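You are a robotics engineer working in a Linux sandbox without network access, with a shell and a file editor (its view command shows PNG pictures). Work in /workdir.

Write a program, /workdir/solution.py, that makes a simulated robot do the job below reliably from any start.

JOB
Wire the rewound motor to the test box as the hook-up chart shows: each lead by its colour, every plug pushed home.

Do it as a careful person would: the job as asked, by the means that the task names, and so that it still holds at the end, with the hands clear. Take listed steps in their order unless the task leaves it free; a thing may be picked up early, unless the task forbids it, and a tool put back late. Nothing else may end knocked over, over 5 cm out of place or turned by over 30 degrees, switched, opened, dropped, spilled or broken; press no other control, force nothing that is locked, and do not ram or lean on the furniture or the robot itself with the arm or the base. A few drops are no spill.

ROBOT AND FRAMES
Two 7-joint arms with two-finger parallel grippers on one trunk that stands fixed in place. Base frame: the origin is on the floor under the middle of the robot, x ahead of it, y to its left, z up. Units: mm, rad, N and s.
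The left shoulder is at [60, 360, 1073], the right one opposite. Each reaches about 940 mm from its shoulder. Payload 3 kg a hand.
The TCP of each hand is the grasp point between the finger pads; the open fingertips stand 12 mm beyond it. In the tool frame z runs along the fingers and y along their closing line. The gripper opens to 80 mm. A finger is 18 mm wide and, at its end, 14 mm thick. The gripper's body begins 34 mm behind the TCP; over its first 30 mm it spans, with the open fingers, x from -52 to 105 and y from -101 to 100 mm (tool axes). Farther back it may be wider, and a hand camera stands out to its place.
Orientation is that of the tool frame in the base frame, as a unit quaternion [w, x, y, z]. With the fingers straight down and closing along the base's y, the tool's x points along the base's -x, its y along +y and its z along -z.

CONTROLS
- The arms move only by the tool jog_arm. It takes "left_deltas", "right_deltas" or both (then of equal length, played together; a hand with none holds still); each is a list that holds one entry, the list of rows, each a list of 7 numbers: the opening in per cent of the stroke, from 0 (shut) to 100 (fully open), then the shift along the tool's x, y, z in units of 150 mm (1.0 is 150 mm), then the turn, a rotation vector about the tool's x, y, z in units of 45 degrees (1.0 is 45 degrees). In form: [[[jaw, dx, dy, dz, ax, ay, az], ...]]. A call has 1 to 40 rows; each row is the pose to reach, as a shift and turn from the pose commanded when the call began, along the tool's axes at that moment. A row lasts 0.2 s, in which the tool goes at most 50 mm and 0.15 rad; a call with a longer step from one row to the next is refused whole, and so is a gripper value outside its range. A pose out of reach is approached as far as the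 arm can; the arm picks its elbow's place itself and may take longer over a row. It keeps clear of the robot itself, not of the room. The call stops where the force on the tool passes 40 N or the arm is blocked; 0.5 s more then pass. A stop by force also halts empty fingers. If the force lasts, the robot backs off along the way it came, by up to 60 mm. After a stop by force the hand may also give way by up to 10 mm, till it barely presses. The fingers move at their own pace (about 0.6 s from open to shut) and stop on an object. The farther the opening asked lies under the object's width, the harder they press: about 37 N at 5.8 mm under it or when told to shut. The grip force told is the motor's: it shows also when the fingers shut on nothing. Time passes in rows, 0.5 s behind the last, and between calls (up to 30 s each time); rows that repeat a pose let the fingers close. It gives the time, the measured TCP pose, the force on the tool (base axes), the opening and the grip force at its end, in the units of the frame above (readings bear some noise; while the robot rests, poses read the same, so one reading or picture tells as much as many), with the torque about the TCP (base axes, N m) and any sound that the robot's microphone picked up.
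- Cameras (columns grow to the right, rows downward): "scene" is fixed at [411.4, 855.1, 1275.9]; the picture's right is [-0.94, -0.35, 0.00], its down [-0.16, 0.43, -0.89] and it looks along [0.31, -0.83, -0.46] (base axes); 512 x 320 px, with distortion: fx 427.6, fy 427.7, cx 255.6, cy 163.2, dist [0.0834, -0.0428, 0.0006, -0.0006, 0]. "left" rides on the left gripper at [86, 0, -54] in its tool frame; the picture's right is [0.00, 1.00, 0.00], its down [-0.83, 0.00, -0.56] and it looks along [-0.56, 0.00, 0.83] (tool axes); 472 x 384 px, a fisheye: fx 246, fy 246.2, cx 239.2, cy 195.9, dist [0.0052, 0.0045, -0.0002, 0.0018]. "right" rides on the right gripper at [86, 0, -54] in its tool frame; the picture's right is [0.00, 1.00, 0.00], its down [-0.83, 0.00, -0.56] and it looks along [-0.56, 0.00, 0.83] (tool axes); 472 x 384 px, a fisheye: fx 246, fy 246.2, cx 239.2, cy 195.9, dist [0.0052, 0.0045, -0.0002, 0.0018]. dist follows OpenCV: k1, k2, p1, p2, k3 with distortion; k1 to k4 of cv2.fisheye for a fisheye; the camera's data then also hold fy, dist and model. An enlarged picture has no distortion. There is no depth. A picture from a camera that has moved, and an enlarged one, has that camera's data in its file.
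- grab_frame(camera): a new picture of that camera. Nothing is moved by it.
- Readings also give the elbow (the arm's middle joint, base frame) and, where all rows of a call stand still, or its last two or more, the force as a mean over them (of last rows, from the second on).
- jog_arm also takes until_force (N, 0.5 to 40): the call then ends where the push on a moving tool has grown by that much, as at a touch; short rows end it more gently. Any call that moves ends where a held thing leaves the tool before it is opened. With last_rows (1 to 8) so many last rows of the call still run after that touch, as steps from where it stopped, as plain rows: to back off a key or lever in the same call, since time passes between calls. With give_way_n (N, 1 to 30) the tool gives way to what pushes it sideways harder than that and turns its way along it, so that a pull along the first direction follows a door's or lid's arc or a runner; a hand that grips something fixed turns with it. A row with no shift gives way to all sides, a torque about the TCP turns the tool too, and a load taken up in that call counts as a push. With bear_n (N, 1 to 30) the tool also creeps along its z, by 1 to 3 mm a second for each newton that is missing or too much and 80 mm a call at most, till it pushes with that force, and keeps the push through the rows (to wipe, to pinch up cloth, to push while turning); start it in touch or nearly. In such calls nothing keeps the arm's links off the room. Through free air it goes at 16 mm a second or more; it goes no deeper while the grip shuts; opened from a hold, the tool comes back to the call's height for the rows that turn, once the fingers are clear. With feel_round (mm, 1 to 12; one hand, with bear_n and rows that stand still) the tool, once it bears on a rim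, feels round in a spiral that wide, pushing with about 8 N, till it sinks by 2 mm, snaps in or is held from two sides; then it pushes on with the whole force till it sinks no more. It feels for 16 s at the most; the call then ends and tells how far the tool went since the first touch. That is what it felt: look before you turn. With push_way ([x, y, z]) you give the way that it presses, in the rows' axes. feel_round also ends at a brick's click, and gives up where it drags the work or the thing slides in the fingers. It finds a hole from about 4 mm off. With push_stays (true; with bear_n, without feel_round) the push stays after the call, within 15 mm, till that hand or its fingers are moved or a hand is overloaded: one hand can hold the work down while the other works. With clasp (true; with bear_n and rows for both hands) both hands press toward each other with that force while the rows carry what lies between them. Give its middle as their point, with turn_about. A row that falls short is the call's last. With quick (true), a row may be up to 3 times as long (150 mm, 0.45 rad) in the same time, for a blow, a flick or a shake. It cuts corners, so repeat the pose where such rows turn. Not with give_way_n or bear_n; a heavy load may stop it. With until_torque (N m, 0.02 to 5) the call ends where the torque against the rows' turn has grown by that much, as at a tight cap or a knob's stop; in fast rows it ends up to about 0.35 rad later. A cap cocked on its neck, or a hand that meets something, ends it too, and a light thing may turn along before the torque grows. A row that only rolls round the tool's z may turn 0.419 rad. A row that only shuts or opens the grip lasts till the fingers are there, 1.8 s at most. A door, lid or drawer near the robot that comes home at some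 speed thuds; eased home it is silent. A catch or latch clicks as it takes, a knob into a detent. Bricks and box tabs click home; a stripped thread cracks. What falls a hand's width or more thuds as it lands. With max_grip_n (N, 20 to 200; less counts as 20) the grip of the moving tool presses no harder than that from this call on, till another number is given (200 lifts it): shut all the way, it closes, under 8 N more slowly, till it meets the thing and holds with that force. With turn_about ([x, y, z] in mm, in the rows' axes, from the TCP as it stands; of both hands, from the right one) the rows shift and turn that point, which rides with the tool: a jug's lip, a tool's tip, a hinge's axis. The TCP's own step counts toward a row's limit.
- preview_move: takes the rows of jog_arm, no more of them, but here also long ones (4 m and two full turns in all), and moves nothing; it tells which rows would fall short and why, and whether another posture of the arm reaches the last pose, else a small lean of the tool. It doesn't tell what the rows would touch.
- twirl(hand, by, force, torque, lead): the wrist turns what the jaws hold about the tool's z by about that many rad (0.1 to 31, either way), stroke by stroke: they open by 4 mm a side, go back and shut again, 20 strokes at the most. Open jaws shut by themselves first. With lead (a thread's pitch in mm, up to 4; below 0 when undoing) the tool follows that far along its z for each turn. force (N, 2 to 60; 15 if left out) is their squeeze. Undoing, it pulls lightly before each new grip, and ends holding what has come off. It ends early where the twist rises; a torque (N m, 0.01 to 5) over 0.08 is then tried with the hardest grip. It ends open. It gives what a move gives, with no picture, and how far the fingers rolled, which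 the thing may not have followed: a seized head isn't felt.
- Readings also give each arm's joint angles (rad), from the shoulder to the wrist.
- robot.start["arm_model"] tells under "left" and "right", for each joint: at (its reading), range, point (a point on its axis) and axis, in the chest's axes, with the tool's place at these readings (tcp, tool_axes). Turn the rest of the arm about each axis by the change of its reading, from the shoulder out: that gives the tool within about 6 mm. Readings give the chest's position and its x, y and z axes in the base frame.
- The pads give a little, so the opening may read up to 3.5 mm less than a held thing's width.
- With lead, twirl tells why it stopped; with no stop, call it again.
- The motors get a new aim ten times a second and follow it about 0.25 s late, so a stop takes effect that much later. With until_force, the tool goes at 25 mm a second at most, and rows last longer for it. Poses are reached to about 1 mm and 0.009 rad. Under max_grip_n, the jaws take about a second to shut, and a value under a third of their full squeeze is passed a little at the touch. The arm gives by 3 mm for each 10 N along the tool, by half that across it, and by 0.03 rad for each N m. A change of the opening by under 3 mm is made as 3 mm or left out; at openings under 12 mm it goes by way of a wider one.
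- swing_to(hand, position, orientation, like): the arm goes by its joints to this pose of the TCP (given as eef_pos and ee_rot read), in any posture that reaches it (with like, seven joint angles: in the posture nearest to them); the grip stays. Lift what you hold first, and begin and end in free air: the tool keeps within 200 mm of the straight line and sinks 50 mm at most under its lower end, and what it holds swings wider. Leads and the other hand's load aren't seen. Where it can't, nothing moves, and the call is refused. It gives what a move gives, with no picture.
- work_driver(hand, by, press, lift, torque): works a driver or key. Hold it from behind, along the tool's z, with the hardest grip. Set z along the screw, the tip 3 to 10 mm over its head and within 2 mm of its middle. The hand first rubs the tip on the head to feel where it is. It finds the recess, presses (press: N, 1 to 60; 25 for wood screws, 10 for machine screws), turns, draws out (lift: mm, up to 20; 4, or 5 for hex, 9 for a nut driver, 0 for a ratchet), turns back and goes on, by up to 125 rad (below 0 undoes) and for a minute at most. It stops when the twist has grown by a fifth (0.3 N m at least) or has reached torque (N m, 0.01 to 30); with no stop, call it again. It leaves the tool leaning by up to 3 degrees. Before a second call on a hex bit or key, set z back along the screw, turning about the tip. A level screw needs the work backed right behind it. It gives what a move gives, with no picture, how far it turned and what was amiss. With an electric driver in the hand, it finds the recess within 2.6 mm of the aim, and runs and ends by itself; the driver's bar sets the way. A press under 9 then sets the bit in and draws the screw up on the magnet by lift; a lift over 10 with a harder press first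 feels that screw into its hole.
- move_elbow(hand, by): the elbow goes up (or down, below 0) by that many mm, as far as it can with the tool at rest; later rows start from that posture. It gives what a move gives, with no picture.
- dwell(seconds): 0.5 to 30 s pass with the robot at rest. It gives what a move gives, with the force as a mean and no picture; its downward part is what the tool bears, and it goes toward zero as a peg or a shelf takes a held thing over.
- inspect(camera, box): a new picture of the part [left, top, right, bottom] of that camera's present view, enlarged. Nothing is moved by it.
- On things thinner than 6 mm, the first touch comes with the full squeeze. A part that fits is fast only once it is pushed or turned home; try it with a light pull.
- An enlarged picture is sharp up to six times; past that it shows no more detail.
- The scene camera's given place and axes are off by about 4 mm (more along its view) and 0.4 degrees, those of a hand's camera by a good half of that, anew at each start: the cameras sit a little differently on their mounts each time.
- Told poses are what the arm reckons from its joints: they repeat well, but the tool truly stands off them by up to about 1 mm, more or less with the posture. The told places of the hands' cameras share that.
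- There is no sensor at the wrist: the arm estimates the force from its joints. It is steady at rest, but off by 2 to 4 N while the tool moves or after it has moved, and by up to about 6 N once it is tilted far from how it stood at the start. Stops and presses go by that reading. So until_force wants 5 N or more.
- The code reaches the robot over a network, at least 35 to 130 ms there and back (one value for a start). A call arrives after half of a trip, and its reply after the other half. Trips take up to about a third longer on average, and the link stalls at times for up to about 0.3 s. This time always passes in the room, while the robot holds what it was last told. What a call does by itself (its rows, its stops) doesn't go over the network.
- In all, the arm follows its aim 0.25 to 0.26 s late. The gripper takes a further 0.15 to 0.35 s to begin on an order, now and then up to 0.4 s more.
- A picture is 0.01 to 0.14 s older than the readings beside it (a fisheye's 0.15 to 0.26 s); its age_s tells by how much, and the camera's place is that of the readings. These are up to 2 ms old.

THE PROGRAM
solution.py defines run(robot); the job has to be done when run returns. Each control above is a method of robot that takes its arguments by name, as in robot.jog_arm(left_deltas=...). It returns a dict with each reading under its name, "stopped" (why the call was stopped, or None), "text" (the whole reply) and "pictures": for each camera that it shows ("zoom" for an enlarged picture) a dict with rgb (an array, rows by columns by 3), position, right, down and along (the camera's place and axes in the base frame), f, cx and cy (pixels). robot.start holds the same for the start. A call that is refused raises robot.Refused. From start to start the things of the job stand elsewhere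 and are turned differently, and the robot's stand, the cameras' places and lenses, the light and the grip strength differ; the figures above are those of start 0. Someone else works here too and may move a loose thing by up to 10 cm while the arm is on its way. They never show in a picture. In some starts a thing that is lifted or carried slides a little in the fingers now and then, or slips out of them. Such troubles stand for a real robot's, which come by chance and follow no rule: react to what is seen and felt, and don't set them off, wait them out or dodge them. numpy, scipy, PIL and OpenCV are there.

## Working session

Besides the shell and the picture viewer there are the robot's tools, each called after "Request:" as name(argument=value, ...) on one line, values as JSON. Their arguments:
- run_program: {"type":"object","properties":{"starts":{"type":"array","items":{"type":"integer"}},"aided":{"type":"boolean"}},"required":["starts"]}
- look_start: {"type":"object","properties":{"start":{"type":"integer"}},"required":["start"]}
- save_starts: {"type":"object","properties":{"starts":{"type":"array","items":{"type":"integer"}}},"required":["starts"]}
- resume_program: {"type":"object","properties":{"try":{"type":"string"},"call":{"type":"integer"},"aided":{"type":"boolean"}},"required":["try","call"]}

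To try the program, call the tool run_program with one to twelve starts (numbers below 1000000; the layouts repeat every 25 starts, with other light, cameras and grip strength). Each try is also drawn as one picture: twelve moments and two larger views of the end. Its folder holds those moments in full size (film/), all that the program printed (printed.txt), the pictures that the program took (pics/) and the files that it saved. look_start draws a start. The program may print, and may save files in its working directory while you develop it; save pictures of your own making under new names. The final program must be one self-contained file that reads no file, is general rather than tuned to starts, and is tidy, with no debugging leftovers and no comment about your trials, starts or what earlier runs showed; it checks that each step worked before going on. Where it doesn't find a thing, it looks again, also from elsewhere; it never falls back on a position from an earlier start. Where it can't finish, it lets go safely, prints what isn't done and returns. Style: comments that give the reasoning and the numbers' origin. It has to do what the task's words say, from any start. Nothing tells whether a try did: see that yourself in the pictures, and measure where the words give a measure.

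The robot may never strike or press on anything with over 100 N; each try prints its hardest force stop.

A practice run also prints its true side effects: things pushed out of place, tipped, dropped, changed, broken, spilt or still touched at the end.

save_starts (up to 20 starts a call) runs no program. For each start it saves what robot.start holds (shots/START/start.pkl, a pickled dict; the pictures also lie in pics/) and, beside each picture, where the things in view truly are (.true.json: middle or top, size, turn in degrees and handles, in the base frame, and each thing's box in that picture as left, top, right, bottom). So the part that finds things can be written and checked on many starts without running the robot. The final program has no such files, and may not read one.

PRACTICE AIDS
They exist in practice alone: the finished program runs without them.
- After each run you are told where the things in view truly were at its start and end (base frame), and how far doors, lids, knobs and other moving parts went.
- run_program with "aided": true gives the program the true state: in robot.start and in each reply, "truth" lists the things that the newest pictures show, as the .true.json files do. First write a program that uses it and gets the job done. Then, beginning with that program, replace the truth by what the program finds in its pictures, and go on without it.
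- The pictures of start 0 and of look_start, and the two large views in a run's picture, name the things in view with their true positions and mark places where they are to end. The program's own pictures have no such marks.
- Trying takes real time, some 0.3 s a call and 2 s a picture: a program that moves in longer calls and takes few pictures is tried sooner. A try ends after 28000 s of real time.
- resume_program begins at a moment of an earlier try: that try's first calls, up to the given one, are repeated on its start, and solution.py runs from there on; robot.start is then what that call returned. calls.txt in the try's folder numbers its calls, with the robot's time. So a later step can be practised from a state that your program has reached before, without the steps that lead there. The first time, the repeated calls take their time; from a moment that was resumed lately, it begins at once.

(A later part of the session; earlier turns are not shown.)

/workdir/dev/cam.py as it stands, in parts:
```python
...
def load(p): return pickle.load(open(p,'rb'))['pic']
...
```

```bash
cd /workdir/dev; cat src/h_job.py e4.py lg.sh dv.py build.py
```

```text
# ---------------------------------------------------------------- the job

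# The hook-up chart, and the labels of the sockets from the robot's left to its right.
CHART = {"red": ("1", "LOW"), "blue": ("2", "MID"), "yellow": ("3", "HIGH"),
         "black": ("N", "COM"), "green": ("C1", "RUN"), "white": ("C2", "AUX")}
LABELS = (("1", "2", "3", "N", "C1", "C2"), ("RUN", "LOW", "COM", "HIGH", "AUX", "MID"))

SCAN_BOX = (104, 0, 374, 270)       # the part of a hand's picture that its fingers leave free
HANG = 305.0                        # from the TCP that holds one plug to the tip of the other, as it hangs
LANDING, RESTING = 330.0, 210.0     # from the motor's socket to where that one touches down, and comes to lie


def column(colour, row):
    return LABELS[row].index(CHART[colour][row])


class Job:
    def __init__(self, robot):
        self.hands = self.left, self.right = Hand(robot, "left"), Hand(robot, "right")
        self.bench = None
        self.last_seen = {}

    # ------------------------------------------------------------ looking round

    def survey(self):
        left, right = self.hands
        left.line((600, 330, 1010), DOWN, step=45)
        for x, y in ((660, -70), (700, -150), (620, 20)):
            right.line((x, y, 1020), DOWN, step=45, hold=1, jaw=80)
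            view = right.look()
            origin, yaw, fit = find_sockets(view, 760)
            if fit > 0.7:
                break
        else:
            raise Trouble("the two socket boxes are not in sight")
        # The picture gives the height to 4 mm only; a touch beside the test box's sockets tells it exactly.
        right.line(origin - 22 * X + 45 * Z, jaw=0)
        right.line(right.aim - 28 * Z)
        if right.line(right.aim - 20 * Z, step=2, until_force=6):
            raise Trouble("the test box is not where it seemed to be")
        top = right.p[2] - 13.6
        log("touch", top, "seen", origin)  #DBG
        right.line(right.aim + 60 * Z)
        self.bench = left.bench = right.bench = view.bench = Bench(level(origin) + top * Z, yaw)
        self.park(right)
        left.line(self.bench.origin + (60, 200, 260), hold=1, step=45, jaw=80)
        self.bench.find_chart([view, left.look()])
        for side in (1, -1):
            views = self.scan(self.bench.origin + (70, side * 260, -BOX_HEIGHT))
            for colour in set(CHART) - set(self.last_seen):
                plugs = [plug for plug in find_plugs(self.bench, views, colour) if plug.score > 0.7]
                log("survey", colour, plugs)  #DBG
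                if plugs:
                    self.last_seen[colour] = np.mean([plug.middle for plug in plugs[:2]], 0)

    def park(self, hand):
        hand.travel(np.array([480, hand.sign * 480, self.bench.table + 280]), DOWN, 200)

    def make_room(self, hand):
        other = self.left if hand is self.right else self.right
        if other.sign * other.p[1] < 400 or other.p[2] < self.bench.table + 200:
            self.park(other)

    def nearest_first(self, point):
        return sorted(self.hands, key=lambda hand: -hand.sign * self.bench.local(point)[1])

    def scan(self, spot):
        """Two pictures of the table round a spot, taken 90 mm apart."""
        for tilt in (15, 0, -20):       # the more the fingers point outward, the farther the camera sees
            R = turn(Y, tilt) @ DOWN
            eye = level(spot) + (self.bench.table + 320) * Z - 320 * np.tan(np.radians(23 - tilt)) * X
            for hand in self.nearest_first(spot):
                first, second = (eye - R @ CAMERA + way * hand.sign * Y for way in (45, -45))
                if hand.posture(second, R, spare=30) is not None and hand.posture(first, R) is not None:
                    self.make_room(hand)
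                    hand.travel(first, R, 200)
                    hand.line(jaw=80, hold=2)
                    views = [hand.look(SCAN_BOX)]
                    hand.line(second, hold=1)
                    views.append(hand.look(SCAN_BOX))
                    self.bench.note_leads(views)
                    return views
        return []

    def search(self, colour):
        """The loose plugs of a colour: looks where they last were, then all over the table."""
        bench = self.bench
        spots = [bench.origin + (x, y, -BOX_HEIGHT) for x, y in ((60, 260), (60, -260), (30, 0), (180, 30), (60, 520), (60, -520))]
        if colour in self.last_seen:
            spots = [self.last_seen[colour]] + sorted(spots, key=lambda spot: norm(spot - self.last_seen[colour]))
        for spot in spots:
            views = self.scan(spot)
            plugs = find_plugs(bench, views, colour)
            log("search", colour, spot, plugs)  #DBG
            plugs = [plug for plug in plugs if plug.score > 0.68]
            if plugs:
                self.last_seen[colour] = plugs[0].middle
                return views, plugs
        raise Trouble(f"no loose {colour} plug is in sight")

    # ------------------------------------------------------------ planning

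    def reaches(self, hand, plug, grip):
        p, R = grip.pose(plug, self.bench.floor(plug.middle))
        return (all(fits(self.bench, p + rise * Z, R, grip.opening, 4) for rise in (0, 25, 50))
                and all(hand.posture(p + rise * Z, R) is not None for rise in (0, 90)))

    def choose_grip(self, hand, plug, grips, views):
        """Of the grips that the hand can take, the plainest one with nothing else under its fingers."""
        def cost(grip):
            p, R = grip.pose(plug, self.bench.floor(plug.middle))
            swept = np.array([(x, side * y, FINGERTIP - 2) for x in (-8, -4, 0, 4, 8) for side in (-1, 1)
                              for y in np.linspace(9, grip.opening / 2 + 13, 7)])
            bare = np.max([view.sample(view.likeness("wood"), p + swept @ R.T) for view in views], 0)
            return grip.cost + 12 * (1 - bare.mean()) + 1 - abs(R[2, 2])

        return next((grip for grip in sorted(grips, key=cost) if self.reaches(hand, plug, grip)), None)

    def plan_lean(self, hand, grip, row, col):
        """Which way the hand leans while it plugs in: toward the robot, and to its shoulder if it must."""
        socket = self.bench.socket(row, col)
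        for yaw in ((19, 10, 0, 30, 40) if row == MOTOR else (0, 10, 19)):
            lean = heading(180 - hand.sign * yaw)
            R = upright(grip.axis, lean)
            p = socket + (grip.reach - 6) * Z + 9 * lean
            if fits(self.bench, p, R, 12, 0, (row, col)) and hand.posture(p, R, spare=25) is not None:
                return lean

    def resting_places(self, colour, side):
        """Places for a lead's second plug while its first is in the motor's socket; the roomiest first."""
        bench = self.bench
        ways = heading(side * np.arange(75, 126, 5.0))
        foot = level(bench.socket(MOTOR, column(colour, MOTOR))) + (bench.table + BODY_RADIUS) * Z
        spots, lanes = foot + RESTING * ways, foot + ways[:, None] * np.linspace(RESTING - 30, LANDING, 6)[:, None]
        worth = np.minimum(bench.free_room(spots, colour), 55) + np.minimum(bench.clearance(spots), 80)
        worth += 0.4 * np.minimum(bench.free_room(lanes, colour), 35).mean(1) - 100 * norm(ways - heading(side * 100.0))
        return [Plug(colour, spots[k], ways[k], 1) for k in np.argsort(-worth)]

    def open_places(self, colour, near):
        """Places in the open for a plug of a lead that is loose at both ends; roomy and near ones first."""
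        bench = self.bench
        spots = (bench.origin + grid(-90, 151, -460, 461, BODY_RADIUS - BOX_HEIGHT, 30.0)).reshape(-1, 3)
        room = np.minimum(bench.free_room(spots, colour), bench.clearance(spots) - 20)
        order = np.argsort(0.05 * norm(spots - near) - np.minimum(room, 65))
        return [Plug(colour, spots[k], heading(yaw), 1) for k in order[:60] if room[k] > 35 for yaw in (-90.0, 90.0, 0.0)]

    # ------------------------------------------------------------ picking and plugging

    def pick(self, hand, plug, grip):
        """Takes a loose plug. Gives its tip and axis in the tool frame."""
        floor = self.bench.floor(plug.middle)
        p, R = grip.pose(plug, floor)
        log("   pick", hand.side, plug, grip)  #DBG
        self.make_room(hand)
        hand.jaw = grip.opening
        hand.travel(p + 50 * Z, R, 200)
        for k in range(3):
            view = hand.zoom([plug.at(-15), plug.at(75)], 15)
            seen = refit_plug(view, plug)
            log("   close", seen)  #DBG
            if seen.score < 0.65:
                raise Trouble(f"the {plug.colour} plug is no longer there")
            moved, plug = norm(seen.middle - plug.middle), seen
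            p, R = grip.pose(plug, floor)
            hand.line(p + 14 * Z, R, hold=1)
            if moved < 3 and k > 0:
                break
        hand.line(p, step=4, until_force=8)
        hand.grip(0)
        log("   gripped", hand.width, "z", hand.p[2] - p[2], hand.q)  #DBG
        if not on_body(hand):
            hand.grip(grip.opening)
            hand.line(hand.aim + 50 * Z)
            raise Trouble(f"the fingers did not close on the {plug.colour} plug alone")
        axis = unit(plug.axis @ hand.R * (1, 0, 1)) if grip.skew == 0 else grip.axis
        tip = ((plug.at(grip.reach) - hand.p) @ hand.R + grip.reach * axis) * (1, 0, 1)
        log("   prior", tip, axis)  #DBG
        return tip, axis

    def trail(self, plugging, colour):
        """Carries the first plug to the motor's box so that the second comes to lie where it can be taken."""
        hand, bench = plugging.hand, self.bench
        places = self.resting_places(colour, hand.sign)
        place = next((place for place in places if self.reaches(hand, place, SQUARE)), places[0])
        self.last_seen[colour] = place.middle
        log("   rest", place)  #DBG
        # The cable leaves the hand on its far side, and hangs about 40 mm beyond the TCP.
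        landing = level(plugging.socket) + LANDING * place.axis - 40 * X + bench.table * Z
        hand.travel(landing + (HANG + 50) * Z, DOWN, HANG + 40)
        # The hanging plug is set down and tipped over, the cable kept taut. Dragged the last way, it lines up.
        R = upright(plugging.axis, plugging.lean)
        end = plugging.socket + 75 * Z - R @ plugging.tip
        arc = [landing + HANG * (np.cos(a) * Z - np.sin(a) * place.axis) for a in np.linspace(0, np.arccos((end[2] - bench.table) / HANG), 14)]
        way = np.vstack([np.linspace(hand.aim, arc[0], 4)[1:-1], arc, np.linspace(arc[-1], end, 7)[1:]])
        turning = rotvec(hand.aim_R.T @ R)
        hand.rows([(p, hand.aim_R @ Rotation.from_rotvec(turning * s * s).as_matrix()) for p, s in zip(way, np.linspace(0, 1, len(way)))])
        log("   trailed", hand.p - end, hand.q)  #DBG
        if hand.stopped:
            raise Trouble(f"the hand was stopped as it carried the {colour} lead")

    def plug_in(self, hand, plug, grip, row, lean):
        plugging = Plugging(hand, row, column(plug.colour, row), lean, *self.pick(hand, plug, grip))
        if row == MOTOR:
            self.trail(plugging, plug.colour)
        else:
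            R = upright(plugging.axis, lean)
            hand.travel(plugging.socket + 70 * Z - 15 * X - R @ plugging.tip, R, 95)
        plugging.run()

    def move_plug(self, hand, plug, grip, place):
        """Lays a plug down at a better place."""
        log("   move to", place)  #DBG
        self.pick(hand, plug, grip)
        p, R = Grip(grip.angle, grip.reach).pose(place, self.bench.table)
        hand.travel(p + 20 * Z, R, 95)
        hand.line(p + 1.5 * Z, step=4, until_force=8)
        hand.grip(24)
        hand.line(hand.aim + 50 * Z)
        self.last_seen[plug.colour] = place.middle

    def advance(self, colour, row):
        """Plugs one end of a lead in, or else lays it so that this can be done next."""
        col, wanted = column(colour, row), LEANING if row == MOTOR else SQUARE
        views, plugs = self.search(colour)
        leans = {hand: self.plan_lean(hand, wanted, row, col) for hand in self.nearest_first(plugs[0].middle)}
        able = [hand for hand in leans if leans[hand] is not None]
        for most in (0, 30):
            for plug in plugs:
                for hand in able:
                    grip = self.choose_grip(hand, plug, wanted.variants(most), views)
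                    if grip:
                        return self.plug_in(hand, plug, grip, row, leans[hand])
        for plug in plugs:
            side = np.sign(self.bench.local(plug.middle)[1])
            places = self.open_places(colour, plug.middle) if row == MOTOR else self.resting_places(colour, side) + self.resting_places(colour, -side)
            for hand in self.nearest_first(plug.middle):
                grip = self.choose_grip(hand, plug, [g for grip in ANY_GRIPS for g in grip.variants(45)], views)
                for place in places if grip else ():
                    if any(self.reaches(h, place, wanted) for h in able) and self.reaches(hand, place, Grip(grip.angle, grip.reach)):
                        return self.move_plug(hand, plug, grip, place)
        raise Trouble(f"no hand can take a {colour} plug as it lies")


def run(robot):
    job = Job(robot)
    job.survey()
    for colour in ('yellow', 'black', 'red', 'white', 'green', 'blue'):
        fails = 0
        while fails < 2:
            row = TEST if job.bench.plugged[MOTOR, column(colour, MOTOR)] else MOTOR
            if job.bench.plugged[row, column(colour, row)]:
                break
            log('=====', colour, row)
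            try:
                job.advance(colour, row)
                fails += 0.3
            except Trouble as e:
                log('TROUBLE', e); fails += 1
    job.scan(job.bench.origin + (50, 0, -40))
    job.park(job.left); job.park(job.right)
    log('DONE', job.bench.plugged.sum(), job.bench.plugged.astype(int).tolist())
#!/bin/bash
# condensed log: lg.sh run_dir_prefix [from] [to]
f=$(ls -d /workdir/runs/$1*/ | head -1)printed.txt
awk '/^   picture/{n=$2; next} {print "[" n "] " $0}' $f | grep -v -E "^\[[0-9]*\] (   prior|   open|survey|grid|touch|   held|   close)" | sed -E 's/stopped in row ([0-9]+) \([a-z ]*\): the force on the tool changed.*got/row \1 touch/; s/\(the readings.*one//; s/ +/ /g; s/ dip -?0 / /g' | grep -v "row [0-9]* touch" | cut -c1-${W:-170} | sed -n "${2:-1},${3:-400}p"
from lib import *
import glob
def rd(run):
    return sorted(glob.glob(f'/workdir/runs/{run}*'))
def V(d,n):
    if not d.startswith('/'): d=rd(d)[0]
    o=pickle.load(open(f'{d}/v{n:03d}.pkl','rb')); v=View(o['pic'],o['p'],o['R'],o['width']); v.side=o['side']; bb=o.get('bench')
    if bb: v.bench=Bench(bb[0],np.degrees(np.arctan2(bb[1][1,0],bb[1][0,0]))); v.bench.plugged=bb[2]
    v.name=f'v{n:03d}'; return v
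def top(im): return np.ascontiguousarray(im[::-1,::-1])
def sheet(ims,cols,scale=1,path='/workdir/dev/m1.png'):
    ims=[np.clip(i*255,0,255).astype(np.uint8) if i.dtype!=np.uint8 else i for i in ims]
    ims=[np.dstack([i]*3) if i.ndim==2 else i for i in ims]
    ims=[cv2.resize(i,None,fx=scale,fy=scale,interpolation=cv2.INTER_AREA) for i in ims]
    h=max(i.shape[0] for i in ims)+2; w=max(i.shape[1] for i in ims)+2; rows=(len(ims)+cols-1)//cols
    out=np.zeros((rows*h,cols*w,3),np.uint8)
    for k,i in enumerate(ims): out[k//cols*h:k//cols*h+i.shape[0],k%cols*w:k%cols*w+i.shape[1]]=i
    cv2.imwrite(path,out[...,::-1])
import json
def truth(layout):
    seen={}
    for f in glob.glob(f'/workdir/shots/{layout}/pics/*.true.json'):
        for t in json.load(open(f))['things']:
            if t['name'].endswith('plug'): seen[tuple(t['centre'])]=t['name'].split()[0]
    return [(c,np.array(p)) for p,c in seen.items()]
def draw_held(v,tip,axis,scale=2):
    eye=(v.eye-v.p)@v.R; toward=unit((eye-tip)-axis*((eye-tip)@axis)); w=np.cross(axis,toward)
    im=cv2.resize(v.rgb,None,fx=scale,fy=scale,interpolation=cv2.INTER_CUBIC)
    im=(255*(im/255.)**0.7).astype(np.uint8)
    for part,c in zip(outline((tip-eye)@axis,(eye-tip)@toward),((255,0,0),(0,255,0))):
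        P=tip-part[:,:1]*axis+part[:,1:2]*w+part[:,2:3]*toward
        for u in (v.project(v.p+P@v.R.T)+0.5)*scale-0.5: cv2.circle(im,(int(round(u[0])),int(round(u[1]))),1,c,-1)
    return im
import sys, glob, re
final = '--final' in sys.argv
parts = [a for a in sys.argv[1:] if not a.startswith('--')]
files = sorted(glob.glob('/workdir/dev/src/[a-y]_*.py')) + ['/workdir/dev/' + (parts[0] if parts else 'src/z_run.py')]
text = ''.join(open(f).read() for f in files)
open('/workdir/dev/lib.py', 'w').write(text)
if final:
    text = ''.join(l for l in text.splitlines(True) if not l.rstrip().endswith('#DBG'))
    text = re.sub(r'\n{4,}', '\n\n\n', text)
open('/workdir/solution.py', 'w').write(text)
compile(text, 'solution.py', 'exec')
print(len(text.splitlines()), 'lines')
```

```bash
cd /workdir/dev; ./lg.sh 026_start0 | head -150
```

```text
[6] ===== yellow 1
[8] search yellow [675.78 225.77 725.8 ] [<yellow [654.2 228.6 725.8] yaw -98 s 0.94>, <yellow [697.3 222.4 725.8] yaw -97 s 0.90>, <yellow [718.1 340.4 725.8] yaw 81 s 0
[8] pick left <yellow [654.2 228.6 725.8] yaw -98 s 0.94> <grip 44 skew 0 open 26>
[10] gripped 10.9 z 1.44 [-0.04 0.85 0.07 1.76 0.98 0.95 0.68]
[10] rest <yellow [706.1 129.8 725.8] yaw 105 s 1.00>
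[10] trailed [-1.15 0.42 -0.84] [ 0.77 0.91 -0.31 1.54 -0.39 -0.03 0.72]
[14] hole [-0.98 -3.38 -1.7 ] single [-2.53 -3.41 -2.18] clear 0.76 tilt [-0. -0. -1.]
[14] poke 0 0.0 0.0 [-0.19 0.23 -4.37] [ 0.7 -0.18 5. ]
[14] press 14 0 [ 1.2 -0.4 -8.73] [-1.02 -2.89 10.1 ] 11.1
[14] heard: snap
[14] press 18 0 [ 2.4 -0.23 -13.65] [-1.63 -1.72 10. ] 11.1
[14] DATA left 1 stereo [ 2.4 -0.23 -14.13] single [ 3.95 -0.2 -13.65]
[14] ===== yellow 0
[16] search yellow [706.07 129.75 725.8 ] [<yellow [756.9 132.3 725.8] yaw 122 s 0.80>, <yellow [834.3 41.3 725.8] yaw 138 s 0.67>, <yellow [785.7 95.4 725.8] yaw -49 s 0
[16] pick left <yellow [756.9 132.3 725.8] yaw 122 s 0.80> <grip -90 skew 0 open 26>
[18] gripped 11.1 z 0.0 [-0.22 1.32 0.85 1.2 -1.01 1.04 -3.39]
[21] hole [-2.08 -3.24 2.61] single [-2.01 -3.24 2.76] clear 0.63 tilt [ 0. 0. -1.]
[21] poke 0 0.0 0.0 [-0.24 -0.45 -4.73] [ 0.1 -0.9 4.8]
[21] press 14 0 [ -0.24 -0.55 -11.19] [-0. 0.3 10.7] 11.1
[21] heard: snap
[21] press 18 0 [ -0.24 -0.25 -14.96] [-0.2 0.5 12.1] 11.1
[21] DATA left 0 stereo [ -0.17 -0.25 -14.81] single [ -0.24 -0.25 -14.96]
[21] ===== black 1
[23] search black [ 684.89 -318.38 725.8 ] [<black [ 662.9 -317. 725.8] yaw 87 s 0.83>, <black [ 707.4 -319.4 725.8] yaw 84 s 0.71>]
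[23] pick right <black [ 662.9 -317. 725.8] yaw 87 s 0.83> <grip 44 skew 0 open 26>
[25] gripped 11.1 z -0.16 [-0.16 0.83 0.07 1.81 1.07 0.9 0.67]
[25] rest <black [ 706. -235.9 725.8] yaw -105 s 1.00>
[25] trailed [ 1.33 -0.55 0.26] [ 0.62 0.79 -0.26 1.78 -0.32 -0.19 0.52]
[29] hole [-1.58 -0.33 0.18] single [-2.08 -0.33 0.03] clear 0.72 tilt [ 0. 0. -1.]
[29] poke 0 0.0 0.0 [-0.86 -0.29 -4.41] [ 1.03 -0.99 3.7 ]
[29] press 14 0 [-0.49 0.13 -7.23] [-3.89 0.39 10.7 ] 11.1
[29] press 18 0 [-0.3 -0.03 -7.72] [-2.3 1.32 16.2 ] 11.1
[29] press 20 1 [-0.39 -0. -8.62] [ 0.04 0.41 19.5 ] 11.1
[29] press 22 2 [ 0.81 -0.2 -9.62] [-0.79 0.17 19.1 ] 11.1
[29] heard: snap
[29] press 24 3 [ 1.3 0.02 -13.62] [-2.06 -0.14 17.8 ] 11.2
[29] DATA right 1 stereo [ 1.3 0.02 -13.78] single [ 1.8 0.02 -13.62]
[29] ===== black 0
[31] search black [ 705.97 -235.94 725.8 ] [<black [ 731.3 -244.7 725.8] yaw -131 s 0.79>]
[31] pick right <black [ 731.3 -244.7 725.8] yaw -131 s 0.79> <grip -90 skew 0 open 26>
[33] TROUBLE the black plug is no longer there
[33] ===== black 0
[35] search black [ 731.27 -244.72 725.8 ] [<black [ 731.4 -244.1 725.8] yaw -131 s 0.84>]
[35] pick right <black [ 731.4 -244.1 725.8] yaw -131 s 0.84> <grip -90 skew 0 open 26>
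[37] TROUBLE the black plug is no longer there
[37] ===== red 1
[39] search red [582.24 150.7 725.8 ] [<red [560.5 158.5 725.8] yaw -108 s 0.96>, <red [603.3 146.2 725.8] yaw -113 s 0.95>]
[39] pick left <red [560.5 158.5 725.8] yaw -108 s 0.96> <grip 44 skew 0 open 26>
[41] gripped 10.6 z -0.06 [0.1 0.73 0.08 2.01 1.04 0.89 0.54]
[41] rest <red [723.8 213.7 725.8] yaw 100 s 1.00>
[41] trailed [-0.28 -0.3 -0.37] [ 0.66 0.81 -0.28 1.73 -0.35 -0.15 0.58]
[45] hole [ 0.76 -3.21 -1.06] single [-1.19 -3.21 -1.7 ] clear 0.73 tilt [ 0. -0.01 -1. ]
[45] poke 0 0.0 0.0 [-0.3 -0.13 -5.07] [-1.38 -1.22 4.3 ]
[45] press 14 0 [ 0.02 -0.01 -8.61] [-0.8 -2.28 10.9 ] 10.8
[45] press 18 0 [-0.15 -0.07 -9.98] [-1.79 -1.25 14.9 ] 10.8
[45] press 20 1 [ 0.09 0.21 -12.18] [-3.27 -2.18 16. ] 10.8
[45] heard: snap
[45] press 22 2 [ -0.2 0.01 -13.74] [-3.51 -3.01 19. ] 10.8
[45] DATA left 1 stereo [ -0.2 0.01 -14.38] single [ 1.75 0. -13.74]
[45] ===== red 0
[47] search red [723.76 213.72 725.8 ] [<red [756.7 135.9 725.8] yaw 123 s 0.90>]
[47] pick left <red [756.7 135.9 725.8] yaw 123 s 0.90> <grip -90 skew 0 open 26>
[49] gripped 11.1 z -0.2 [-0.23 1.32 0.85 1.21 -1.02 1.03 -3.4 ]
[52] hole [-2. -3.22 3.57] single [-2.83 -3.28 1.75] clear 0.65 tilt [ 0. 0. -1.]
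[52] poke 0 0.0 0.0 [-0.49 0.18 -4.97] [ 0. -1.2 3.8]
[52] press 14 0 [ -0.6 0.18 -11.3 ] [ 0.4 -1.5 12.4] 11.1
[52] heard: snap
[52] press 18 0 [ -0.5 0.08 -14.4 ] [ 0. -1.1 13.1] 11.1
[52] DATA left 0 stereo [ -1.33 0.03 -16.21] single [ -0.5 0.08 -14.4 ]
[52] ===== white 1
[54] search white [ 787.34 -264.41 725.8 ] [<white [ 766.5 -258.3 725.8] yaw 72 s 0.96>, <white [ 808.5 -271.9 725.8] yaw 72 s 0.94>]
[54] pick right <white [ 766.5 -258.3 725.8] yaw 72 s 0.96> <grip 44 skew 0 open 26>
[56] gripped 10.9 z 0.24 [-0.09 0.99 0.14 1.52 1.12 0.73 0.93]
[56] rest <white [ 724. -319.9 725.8] yaw -100 s 1.00>
[56] trailed [0.52 0.48 0.49] [ 0.39 0.71 -0.1 1.92 -0.23 -0.28 0.25]
[60] hole [-0.74 -0.52 0.28] single [-3.16 -0.49 -0.49] clear 0.6 tilt [ 0. 0. -1.]
[60] miss [ 0.04 -0.16 0.15]
[60] miss [-1.16 0.04 -0.05]
[60] miss [1.09 0.12 0.05]
[60] poke 13 -3.45 0.0 [-4.19 0.23 -4.75] [-6.4 -0.76 1.7 ]
[60] press 14 0 [-4.26 0.53 -6.1 ] [-0.66 -0.09 13. ] 11.3
[60] press 18 0 [-4.25 0.39 -6.45] [-1.57 0.65 16.9 ] 11.3
[60] press 20 1 [ -2.46 0.45 -10.58] [ 3.19 -0.57 16.2 ] 11.3
[60] heard: snap
[60] press 22 2 [ -1.32 0.47 -15.2 ] [ 3.22 -0.16 14.6 ] 11.3
[60] DATA right 1 stereo [ -1.32 0.47 -15.97] single [ 1.11 0.44 -15.2 ]
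[60] ===== white 0
[62] search white [ 724.05 -319.9 725.8 ] [<white [ 779.9 -217.1 725.8] yaw -125 s 0.93>]
[62] TROUBLE no hand can take a white plug as it lies
[62] ===== white 0
[64] search white [ 779.94 -217.07 725.8 ] [<white [ 780.1 -218.3 725.8] yaw -126 s 0.94>, <white [871.8 32. 742.6] yaw -156 dip 1 s 0.57>]
[64] TROUBLE no hand can take a white plug as it lies
[64] ===== green 1
[66] search green [814.68 172.48 725.8 ] [<green [793.1 167.5 725.8] yaw -80 s 0.94>, <green [836.4 174.8 725.8] yaw -78 s 0.92>, <green [928.3 151. 775.7] yaw -99 s 0.73
[66] pick left <green [793.1 167.5 725.8] yaw -80 s 0.94> <grip 44 skew 0 open 26>
[68] gripped 10.8 z -0.46 [0.03 1.13 0.13 1.26 0.99 0.82 1.07]
[68] rest <green [723.7 253.7 725.8] yaw 100 s 1.00>
[68] trailed [-0.46 -0.47 1.22] [ 0.58 0.77 -0.23 1.81 -0.31 -0.21 0.47]
[72] hole [ 1.28 -4.19 -0.57] single [-2.8 -4.29 -1.95] clear 0.46 tilt [-0. -0. -1.]
[72] miss [-0.49 0.58 -0.01]
[72] miss [-2.22 0.44 -1.16]
[72] miss [ 0.78 0.28 -0.11]
[72] poke 7 -2.3 0.0 [-2.6 0.57 -5.24] [-0.67 0.4 3.3 ]
[72] press 14 0 [ -2.4 0.28 -10.26] [-0.82 -0.7 10.4 ] 11.3
[72] heard: snap
[72] press 18 0 [ -1.08 0.12 -14.64] [-3.12 -1.07 10.1 ] 11.3
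[72] DATA left 1 stereo [ -1.08 0.12 -16.02] single [ 3. 0.22 -14.64]
[72] ===== green 0
[74] search green [723.66 253.72 725.8 ] [<green [780.3 142.3 725.8] yaw 110 s 0.91>]
[74] pick left <green [780.3 142.3 725.8] yaw 110 s 0.91> <grip -90 skew 0 open 26>
[76] gripped 11.1 z 0.5 [ 0.79 1.38 -0.86 1.07 1. 1.08 1.84]
[76] swing refused it found no way there; nothing moved [701.95 12.07 885.56] [ 0.86 1.42 -0.5 0.46 -0.43 1.78 0.47] [ 0.65 1.38 -0.5 0.49 0.04 1.66 1.42]
[76] swing refused it found no way there; nothing moved [662.29 -50.7 893.95] [ 1.02 0.97 -0.23 1.35 -1.24 1.38 -0.06] [ 0.65 1.38 -0.5 0.49 0.04 1.66 1.42]
[76] swing refused it found no way there; nothing moved [ 622.52 -113.37 866.73] [ 0.96 0.83 -0.08 1.75 -2.14 1.19 -0.43] [ 0.65 1.38 -0.5 0.49 0.04 1.66 1.42]
[76] stopped left [661.5 -15.4 845.4] stopped in row 19 (left hand): the force on the tool passed its limit at 52 N [1.6 6.1 1.4]
[76] TROUBLE the left hand did not get there
[76] ===== green 0
[76] stopped left [660. 5.4 894.7] stopped in row 4 (left hand): the force on the tool passed its limit at 58 N [ 1. 5.5 -4.3]
[76] TROUBLE the hand was stopped as it rose
[76] ===== blue 1
[76] stopped left [658.2 22.4 906.9] stopped in row 3 (left hand): the force on the tool passed its limit at 62 N [ 2.3 5.3 -5.8]
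[76] TROUBLE the hand was stopped as it rose
[76] ===== blue 1
[76] stopped left [655.3 34.2 915.1] stopped in row 2 (left hand): the force on the tool passed its limit at 57 N [ 3.3 4. -10. ]
[76] TROUBLE the hand was stopped as it rose
[76] heard: pop
[76] heard: thud, thud
[76] stopped left [548.8 320.7 989.5] stopped (left hand): the held thing left the tool; the commanded pose is now the measured one [ 0.5 -0.3 3.3]
[76] Traceback (most recent call last):
[76] File "<frozen runpy>", line 203, in _run_module_as_main
[76] File "<frozen runpy>", line 88, in _run_code
[76] got = runpy.run_path("solution.py")["run"](Robot())
[76] File "solution.py", line 1196, in run
[76] job.scan(job.bench.origin + (50, 0, -40))
[76] ~~~~~~~~^^^^^^^^^^^^^^^^^^^^^^^^^^^^^^^^^
[76] File "solution.py", line 1012, in scan
[76] self.make_room(hand)
[76] ~~~~~~~~~~~~~~^^^^^^
[76] File "solution.py", line 999, in make_room
[76] self.park(other)
[76] ~~~~~~~~~^^^^^^^
[76] File "solution.py", line 994, in park
[76] hand.travel(np.array([480, hand.sign * 480, self.bench.table + 280]), DOWN, 200)
[76] ~~~~~~~~~~~^^^^^^^^^^^^^^^^^^^^^^^^^^^^^^^^^^^^^^^^^^^^^^^^^^^^^^^^^^^^^^^^^^^^^
[76] File "solution.py", line 361, in travel
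[76] self.swing(at[0], R_between[0], q[0])
[76] ~~~~~~~~~~^^^^^^^^^^^^^^^^^^^^^^^^^^^
[76] File "solution.py", line 313, in swing
[76] raise Trouble(f"the {self.side} arm was stopped on its way")
```

```bash
cd /workdir/dev; ./lg.sh 026_start3 | grep -v press | head -170; ls ../runs/026_start3 | grep -v pkl
```

```text
[6] ===== yellow 1
[8] search yellow [703.4 239.29 725.4 ] [<yellow [681.3 243.3 734.9] yaw -103 s 0.92>, <yellow [722.3 236.8 738.8] yaw -105 s 0.88>, <yellow [759.7 347.9 725.4] yaw 74 s 
[8] pick left <yellow [681.3 243.3 734.9] yaw -103 s 0.92> <grip 44 skew 0 open 26>
[10] gripped 11.0 z 0.05 [-0.06 0.93 0.07 1.59 0.85 1.06 0.72]
[10] rest <yellow [705.4 183.6 725.4] yaw 105 s 1.00>
[10] trailed [-1.2 0.68 -1.74] [ 0.69 0.86 -0.28 1.64 -0.36 -0.1 0.62]
[14] hole [ 2.25 -1.58 1.68] single [ 0.07 -1.54 1.02] clear 0.82 tilt [ 0. -0.01 -1. ]
[14] poke 0 0.0 0.0 [-0.89 0.19 -5.63] [ 0.39 -1.13 4.4 ]
[14] heard: snap
[14] DATA left 1 stereo [ -0.42 0.38 -15.31] single [ 1.76 0.35 -14.64]
[14] ===== yellow 0
[16] search yellow [705.43 183.57 725.4 ] [<yellow [713.6 209.9 732.4] yaw 105 s 0.82>, <yellow [717.5 130. 725.4] yaw 69 s 0.67>, <yellow [708.1 110.2 725.4] yaw -120 s 
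[16] pick left <yellow [713.6 209.9 732.4] yaw 105 s 0.82> <grip -90 skew 0 open 26>
[18] gripped 10.7 z 1.0 [ 0.48 0.92 -0.26 1.61 0.35 0.65 1.86]
[21] hole [0.33 0.72 4.38] single [1.27 0.72 6.67] clear 0.7 tilt [ 0. -0. -1.]
[21] poke 0 0.0 0.0 [-0.68 0.37 -4.74] [-1.7 0.7 3.1]
[21] heard: snap
[21] DATA left 0 stereo [ 1.16 0.37 -14.01] single [ 0.21 0.37 -16.31]
[21] ===== black 1
[23] search black [ 699.5 -202.41 725.4 ] [<black [ 677.9 -205.9 725.4] yaw 99 s 0.89>, <black [ 721.6 -199.6 725.4] yaw 97 s 0.82>]
[23] pick right <black [ 677.9 -205.9 725.4] yaw 99 s 0.89> <grip 44 skew 0 open 26>
[25] gripped 10.7 z 0.44 [0.02 0.91 0.05 1.65 0.98 0.97 0.74]
[25] rest <black [ 741.4 -188.5 725.4] yaw -95 s 1.00>
[25] trailed [ 1.58 -0.08 -0.63] [ 0.72 0.85 -0.32 1.67 -0.37 -0.12 0.66]
[29] hole [-0.06 0.52 0.52] single [0.56 0.52 0.72] clear 0.56 tilt [ 0. 0. -1.]
[29] poke 0 0.0 0.0 [-0.28 -0.36 -4.95] [-2.68 0.82 4.1 ]
[29] heard: snap
[29] DATA right 1 stereo [ 0.96 -0.28 -13.03] single [ 0.34 -0.27 -13.23]
[29] ===== black 0
[31] search black [ 741.44 -188.47 725.4 ] [<black [ 780.4 -162.5 725.4] yaw -118 s 0.76>]
[31] TROUBLE no hand can take a black plug as it lies
[31] ===== black 0
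[33] search black [ 780.4 -162.55 725.4 ] [<black [ 779.9 -163.1 725.4] yaw -114 s 0.78>, <black [879.4 48.2 792.2] yaw 63 dip 22 s 0.59>]
[33] TROUBLE no hand can take a black plug as it lies
[33] ===== red 1
[35] search red [594.19 243.38 725.4 ] [<red [574.7 252.8 725.4] yaw -113 s 0.94>, <red [614.3 236.1 732.2] yaw -112 s 0.92>]
[35] pick left <red [574.7 252.8 725.4] yaw -113 s 0.94> <grip 44 skew 0 open 26>
[37] gripped 10.8 z -0.66 [-0.04 0.76 0.03 1.93 0.86 1.03 0.49]
[37] rest <red [705.3 263.6 725.4] yaw 105 s 1.00>
[37] trailed [-0.72 -1.42 1.9 ] [ 0.55 0.75 -0.2 1.84 -0.28 -0.22 0.42]
[41] hole [ 2.89 -1.28 1.56] single [ 1.49 -1.28 1.12] clear 0.41 tilt [ 0. -0. -1.]
[41] miss [-0.4 -0.43 -0.05]
[41] poke 1 -1.15 0.0 [-1.68 0.16 -4.68] [-0.36 1.04 4.8 ]
[41] heard: snap
[41] DATA left 1 stereo [ -1.42 0.25 -14.5 ] single [ -0.01 0.25 -14.06]
[41] ===== red 0
[43] search red [705.35 263.57 725.4 ] [<red [719.1 204.5 725.4] yaw 120 s 0.91>]
[43] pick left <red [719.1 204.5 725.4] yaw 120 s 0.91> <grip -90 skew 0 open 26>
[45] gripped 10.3 z 11.8 [ 0.93 1.17 -0.86 1.56 1.05 0.93 1.8 ]
[48] hole [0.96 0.81 5.16] single [-2.78 0.79 -2.47] clear 0.79 tilt [-0. 0.01 -1. ]
[48] miss [-0.16 0.67 -0.03]
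[48] miss [-1.26 0.35 -0.13]
[48] miss [ 0.69 0.25 -0.3 ]
[48] poke 9 -1.72 -1.0 [-1.32 -1.32 -2.35] [ 2. -0.9 11.3]
[48] DATA left 0 stereo [ -4.14 -1.68 -26.16] single [ -0.4 -1.66 -18.53]
[48] TROUBLE the plug did not snap home
[48] ===== red 0
[48] heard: thud
[50] search red [719.1 204.48 725.4 ] [<red [688.2 122.2 734.6] yaw -106 s 0.90>, <red [694.5 146.2 725.4] yaw 85 s 0.56>]
[50] TROUBLE no hand can take a red plug as it lies
[50] ===== white 1
[52] search white [ 809.58 -245.16 725.4 ] [<white [ 787.5 -250.3 725.4] yaw 102 s 0.95>, <white [ 830.8 -241.1 725.4] yaw 102 s 0.92>, <white [852.1 -8.1 734. ] yaw -151
[52] pick right <white [ 787.5 -250.3 725.4] yaw 102 s 0.95> <grip 44 skew -15 open 31>
[54] gripped 10.8 z 0.54 [-0.08 1.16 0.11 1.19 0.87 1.01 1. ]
[54] rest <white [ 723.4 -266.1 725.4] yaw -100 s 1.00>
[54] trailed [1.59 0.75 1.61] [ 0.56 0.76 -0.23 1.83 -0.32 -0.23 0.47]
[58] hole [ 1.05 -0.08 1.03] single [-2.27 -0.1 0. ] clear 0.48 tilt [ 0. 0. -1.]
[58] miss [-0.81 0.01 0.14]
[58] miss [-2.77 0.48 -0.06]
[58] miss [ 0.07 -0.18 0.04]
[58] TROUBLE the pin did not find the hole
[58] ===== white 1
[58] heard: thud
[60] search white [ 723.36 -266.08 725.4 ] [<white [ 749.5 -274.6 725.4] yaw -163 s 0.94>, <white [ 784.6 -216.5 725.4] yaw 104 s 0.93>]
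[60] pick right <white [ 784.6 -216.5 725.4] yaw 104 s 0.93> <grip 44 skew -30 open 38>
[62] gripped 11.2 z -0.16 [-0.04 1.07 0.15 1.39 1.08 0.73 1.02]
[62] rest <white [ 688. -256.6 725.4] yaw -110 s 1.00>
[62] trailed [2.22 1.12 1.82] [ 0.56 0.77 -0.23 1.82 -0.34 -0.22 0.49]
[66] hole [0.39 0.48 0.71] single [-1.42 0.46 0.09] clear 0.65 tilt [ 0. -0. -1.]
[66] poke 0 0.0 0.0 [-1.23 0.16 -4.61] [0.83 0.56 3.4 ]
[66] heard: snap
[66] DATA right 1 stereo [ 0.75 -0.04 -15.58] single [ 2.56 -0.02 -14.96]
[66] ===== white 0
[68] search white [ 688. -256.61 725.4 ] [<white [ 748.6 -240. 725.4] yaw -163 s 0.94>, <white [ 802.9 -139.9 725.4] yaw 87 s 0.55>]
[68] pick right <white [ 748.6 -240. 725.4] yaw -163 s 0.94> <grip -90 skew 30 open 38>
[70] gripped 11.2 z -0.1 [-0.35 1.14 0.67 1.43 -0.84 0.87 -3.35]
[73] hole [-0.84 0.9 4.67] single [-0.65 0.9 5.08] clear 0.6 tilt [ 0. 0. -1.]
[73] poke 0 0.0 0.0 [-0.42 0.11 -5.19] [-0.9 0.4 4.6]
[73] heard: snap
[73] DATA right 0 stereo [ -0.21 0.05 -15.6 ] single [ -0.4 0.05 -16.02]
[73] ===== green 1
[75] search green [789. 246.85 725.4 ] [<green [734.8 203.3 725.4] yaw 74 s 0.97>, <green [751.7 191.8 725.4] yaw 63 s 0.96>, <green [901. 128.4 773.9] yaw 84 s 0.72>, <g
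[75] move to <green [674.8 230.6 725.4] yaw -90 s 1.00>
[75] pick left <green [734.8 203.3 725.4] yaw 74 s 0.97> <grip -90 skew 45 open 49>
[77] gripped 10.9 z 5.4 [ 0.9 1.22 -0.86 1.48 1.06 0.96 1.8 ]
[77] ===== green 1
[79] search green [674.76 230.61 725.4 ] [<green [687.8 206. 725.4] yaw -4 s 0.94>, <green [782.6 184.3 725.4] yaw 39 s 0.94>, <green [702.8 114.3 725.4] yaw 97 s 0.55>]
[79] pick left <green [687.8 206. 725.4] yaw -4 s 0.94> <grip 44 skew -30 open 38>
[81] gripped 10.7 z 2.04 [-0.34 1.04 0.39 1.99 -0.75 -0.47 -3.34]
[81] rest <green [723.2 307.5 725.4] yaw 100 s 1.00>
[81] trailed [ 0.76 -0.3 1.51] [ 0.44 0.72 -0.14 1.91 -0.27 -0.27 0.33]
[85] hole [ 1.7 -1.21 1.28] single [ 0.78 -1.21 0.97] clear 0.62 tilt [ 0. -0.01 -1. ]
[85] miss [-0.54 -0.31 -0.1 ]
[85] miss [-1.87 -0.14 -0.4 ]
[85] miss [ 0.04 -0.13 -0.59]
[85] poke 7 -2.3 0.0 [-2.28 0.41 -2.14] [1.39 0.27 7.9 ]
[85] DATA left 1 stereo [ -0.47 0.67 -21.39] single [ 0.45 0.68 -21.09]
[85] TROUBLE the plug did not snap home
[85] ===== green 1
[87] search green [723.19 307.54 725.4 ] [<green [734.6 321.6 725.4] yaw 104 s 0.96>]
[87] pick left <green [734.6 321.6 725.4] yaw 104 s 0.96> <grip 44 skew 0 open 26>
[89] gripped 11.2 z 0.24 [ 0.27 1.18 -0.04 1.12 -0.67 1.35 -0.76]
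[89] rest <green [687.8 298.1 725.4] yaw 110 s 1.00>
[89] trailed [ 1.57 -0.51 0.78] [ 0.42 0.72 -0.1 1.91 -0.13 -0.26 0.19]
[93] hole [ 2.71 -1.45 1.57] single [ 1.49 -1.49 1.16] clear 0.44 tilt [-0. 0.01 -1. ]
[93] poke 0 0.0 0.0 [ 0.13 0.08 -5.07] [-0.3 -1.9 5.8]
[93] heard: snap
[93] DATA left 1 stereo [ -0.43 0.57 -15.27] single [ 0.79 0.61 -14.86]
[93] ===== green 0
[95] search green [687.83 298.06 725.4 ] [<green [774.8 208.4 725.4] yaw -163 s 0.90>]
[95] pick left <green [774.8 208.4 725.4] yaw -163 s 0.90> <grip -90 skew 15 open 31>
[97] gripped 10.9 z 0.9 [ 0.23 1.07 -0.03 1.28 0.03 0.8 -2.39]
[100] hole [0.49 0.88 4.18] single [-0.04 0.89 2.96] clear 0.69 tilt [ 0. 0. -1.]
[100] poke 0 0.0 0.0 [-0.49 0.08 -5.04] [1.5 0.1 3.9]
[100] heard: snap
[100] DATA left 0 stereo [ -1.1 0.06 -16.2 ] single [ -0.58 0.05 -14.98]
[100] ===== blue 1
[102] search blue [ 611.12 -214. 725.4 ] [<blue [ 634. -213.8 725.4] yaw 91 s 0.94>, <blue [ 589.7 -215. 725.4] yaw 93 s 0.93>]
[102] pick right <blue [ 634. -213.8 725.4] yaw 91 s 0.94> <grip 44 skew 0 open 26>
[104] gripped 10.7 z 0.34 [-0. 0.79 0.08 1.89 1.15 0.84 0.64]
[104] rest <blue [ 723.4 -306.1 725.4] yaw -100 s 1.00>
[104] trailed [-0.94 -0.21 0.73] [ 0.44 0.72 -0.14 1.91 -0.26 -0.25 0.32]
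[108] hole [-0.19 0.63 0.24] single [-0.22 0.63 0.23] clear 0.64 tilt [ 0. -0. -1.]
[108] poke 0 0.0 0.0 [-1.25 -0.27 -5.2 ] [-1.65 -0.49 4.3 ]
[108] heard: snap
[108] DATA right 1 stereo [ -0.44 -0.25 -14.58] single [ -0.41 -0.25 -14.57]
[108] ===== blue 0
[110] search blue [ 723.4 -306.08 725.4 ] [<blue [ 774. -257.2 725.4] yaw -119 s 0.90>]
[110] pick right <blue [ 774. -257.2 725.4] yaw -119 s 0.90> <grip -90 skew 0 open 26>
[112] gripped 11.0 z -0.2 [ 0.73 1.3 -0.85 1.28 1.03 1.01 1.78]
[115] hole [-0.46 1.02 5.59] single [-1.58 1.04 3.09] clear 0.57 tilt [ 0. 0. -1.]
[115] poke 0 0.0 0.0 [-0.06 -0.09 -4.53] [0.8 0.3 4. ]
[115] heard: snap
[115] DATA right 0 stereo [ -1.78 -0.33 -18.19] single [ -0.66 -0.34 -15.69]
[117] DONE 10 [[0, 1, 1, 0, 1, 1], [1, 1, 1, 1, 1, 1]]
calls.txt
film
film.png
pics
printed.txt
solution.py
```

```bash
cd /workdir/dev; ls ../runs/026_start3/film; python3 -c "
from PIL import Image
import glob
for f in sorted(glob.glob('/workdir/runs/026_start3/film/*'))[:3]+['/workdir/runs/026_start3/film.png']: print(f, Image.open(f).size)
"; tail -30 ../runs/026_start3/printed.txt | cut -c1-200
```

```text
00_0s.png
01_38s.png
02_74s.png
03_110s.png
04_154s.png
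05_216s.png
06_339s.png
07_467s.png
08_612s.png
09_716s.png
10_840s.png
11_975s.png
/workdir/runs/026_start3/film/00_0s.png (640, 400)
/workdir/runs/026_start3/film/01_38s.png (640, 400)
/workdir/runs/026_start3/film/02_74s.png (640, 400)
/workdir/runs/026_start3/film.png (1280, 1000)
    heard: snap
   press 18 0 [ -0.44  -0.25 -14.57] [-0.32 -0.63 11.3 ] 11.2
   DATA right 1 stereo [ -0.44  -0.25 -14.58] single [ -0.41  -0.25 -14.57]
===== blue 0
   picture 109 right t 914.3
   picture 110 right t 916.5
search blue [ 723.4  -306.08  725.4 ] [<blue [ 774.  -257.2  725.4] yaw -119 dip -0 s 0.90>]
   pick right <blue [ 774.  -257.2  725.4] yaw -119 dip -0 s 0.90> <grip -90 skew 0 open 26>
   picture 111 right t 923.0
   close <blue [ 775.2 -258.7  725.4] yaw -119 dip -0 s 0.95>
   picture 112 right t 924.2
   close <blue [ 775.1 -258.3  725.4] yaw -119 dip -0 s 0.84>
   gripped 11.0 z -0.2 [ 0.73  1.3  -0.85  1.28  1.03  1.01  1.78]
   prior [-37.54   0.     7.3 ] [-1.  0.  0.]
   picture 113 right t 937.3
   held [-1.15 -0.78  0.72  0.73  0.32  0.  ] fit 5.55 base 2.26 tip [-36.38   0.58   6.13]
   picture 114 right t 939.7
   picture 115 right t 939.7
   held [-0.51  0.22  0.37  0.06 -0.13  0.  ] fit 5.66 base 2.33 tip [-35.86   0.44   5.73]
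   stopped right [639.3  65.3 798.3] stopped in row 10 (right hand): the force on the tool changed by as much as was asked; the commanded pose now lies on the row's line, as far along as the tool got 
   hole [-0.46  1.02  5.59] single [-1.58  1.04  3.09] clear 0.57 tilt [ 0.  0. -1.]
   poke 0 0.0 0.0 [-0.06 -0.09 -4.53] [0.8 0.3 4. ]
   press 14 0 [ -0.66  -0.48 -10.71] [ 2.1  1.4 11.2] 11.0
   press 18 0 [ -0.56  -0.04 -11.48] [ 1.4  0.4 15.6] 11.0
    heard: snap
   press 20 1 [ -0.66  -0.34 -15.69] [ 0.7 -0.6 12.7] 11.0
   DATA right 0 stereo [ -1.78  -0.33 -18.19] single [ -0.66  -0.34 -15.69]
   picture 116 right t 968.8
   picture 117 right t 970.2
DONE 10 [[0, 1, 1, 0, 1, 1], [1, 1, 1, 1, 1, 1]]
```

View /workdir/runs/026_start3/film.png

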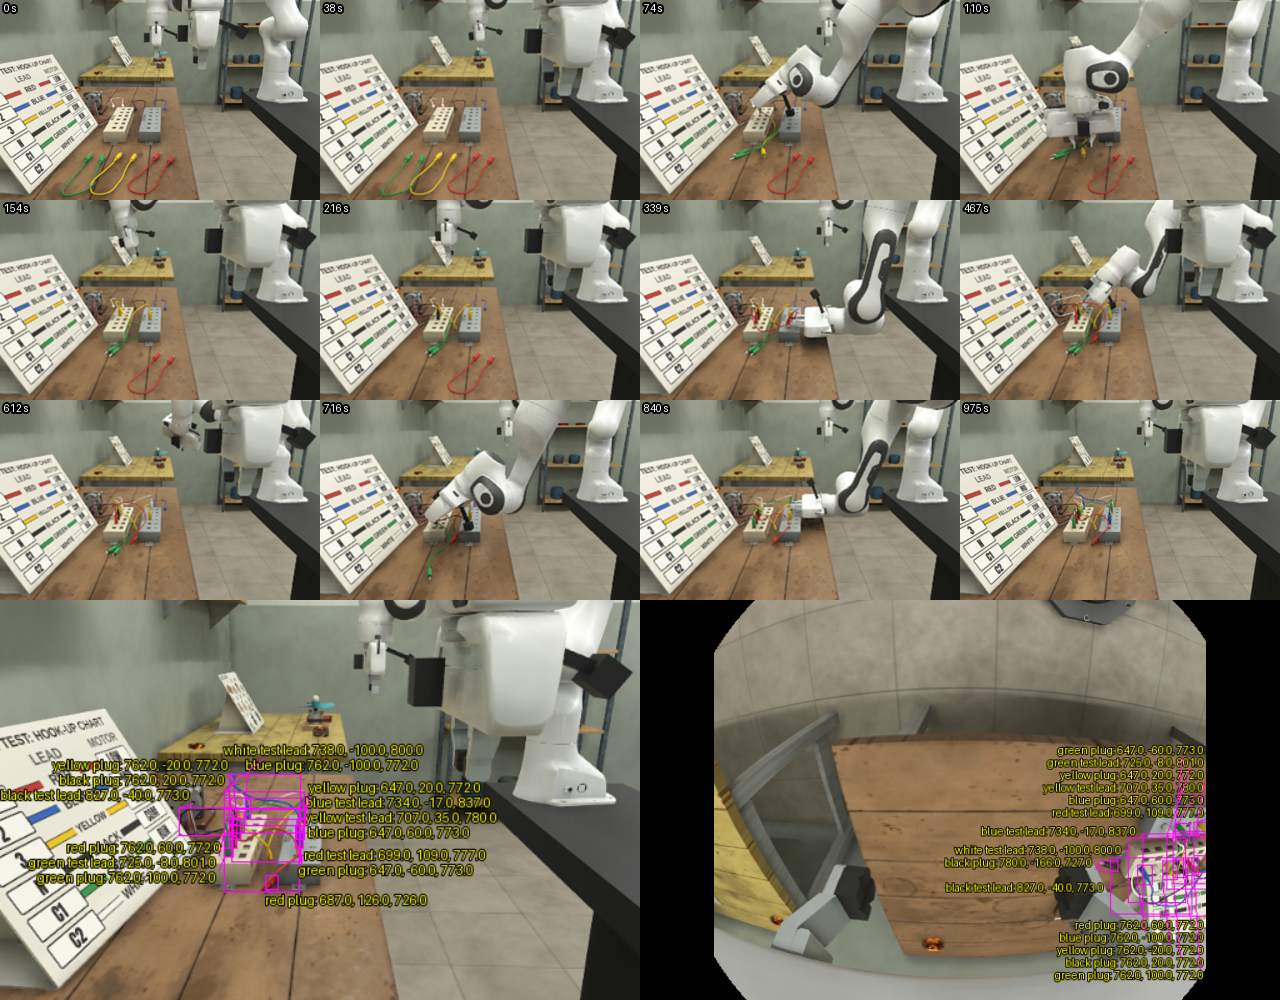

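```bash
cd /workdir/dev; grep -n -A22 "pick right <white \[ 787" ../runs/026_start3/printed.txt | cut -c1-170 | grep -v stopped; grep -A16 "pick right <white \[ 766" ../runs/026_start0/printed.txt | cut -c1-170 | grep -E "held|prior|picture"; grep -A16 "pick left <green \[687" ../runs/026_start3/printed.txt | cut -c1-170 | grep -E "held|prior|picture"; python3 -c "
import pickle
s=pickle.load(open('/workdir/shots/0/start.pkl','rb'))
print(s['arm_model']['left']['range'])"
```

```text
176:   pick right <white [ 787.5 -250.3  725.4] yaw 102 dip -0 s 0.95> <grip 44 skew -15 open 31>
177-   picture 53 right t 406.2
178-   close <white [ 789.4 -249.8  725.4] yaw 103 dip -0 s 0.99>
179-   picture 54 right t 407.5
180-   close <white [ 789.3 -250.1  725.4] yaw 103 dip -0 s 0.99>
181-   gripped 10.8 z 0.54 [-0.08  1.16  0.11  1.19  0.87  1.01  1.  ]
182-   prior [20.02 -0.   36.13] [0.69 0.   0.72]
183-   rest <white [ 723.4 -266.1  725.4] yaw -100 dip -0 s 1.00>
184-   trailed [1.59 0.75 1.61] [ 0.56  0.76 -0.23  1.83 -0.32 -0.23  0.47]
185-   picture 55 right t 424.5
186-   held [-0.24  0.99  2.21  0.74 -0.09  0.01] fit 7.41 base 2.42 tip [21.77  0.94 34.1 ]
187-   picture 56 right t 427.1
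188-   picture 57 right t 428.3
189-   picture 58 right t 428.3
190-   held [ 0.02  0.06  0.24  0.05 -0.19  0.  ] fit 6.39 base 2.66 tip [21.98  0.88 33.92]
192-   hole [ 1.05 -0.08  1.03] single [-2.27 -0.1   0.  ] clear 0.48 tilt [ 0.  0. -1.]
193-    miss [-0.81  0.01  0.14]
194-    miss [-2.77  0.48 -0.06]
195-    miss [ 0.07 -0.18  0.04]
196-TROUBLE the pin did not find the hole
197-===== white 1
198-    heard: thud
   picture 55 right t 397.4
   picture 56 right t 398.6
   prior [20.96 -0.   36.41] [0.7  0.   0.72]
   picture 57 right t 415.0
   held [ 0.62 -2.14  1.42 -0.07 -0.26 -0.  ] fit 6.29 base 2.4 tip [22.39 -2.3  35.9 ]
   picture 58 right t 417.8
   picture 59 right t 419.1
   picture 60 right t 419.1
   held [ 0.18 -0.06  0.64  0.05 -0.19 -0.  ] fit 6.13 base 2.56 tip [23.   -2.46 35.56]
   picture 80 left t 665.6
   picture 81 left t 666.8
   prior [18.32 -0.   36.51] [0.69 0.   0.72]
   picture 82 left t 687.0
   held [ 3.48  0.77  2.26  0.13 -0.04 -0.  ] fit 8.23 base 2.63 tip [22.42  0.76 37.4 ]
   picture 83 left t 689.6
   picture 84 left t 691.0
   picture 85 left t 691.0
   held [-0.43 -0.15  0.45  0.08  0.5  -0.  ] fit 7.95 base 2.87 tip [22.48  0.93 36.73]
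[[-2.86234, 2.86234], [-1.72788, 1.72788], [-2.86234, 2.86234], [0.10472, 3.03687], [-2.86234, 2.86234], [-0.57596, 3.12414], [-3.64774, 2.07694]]
```

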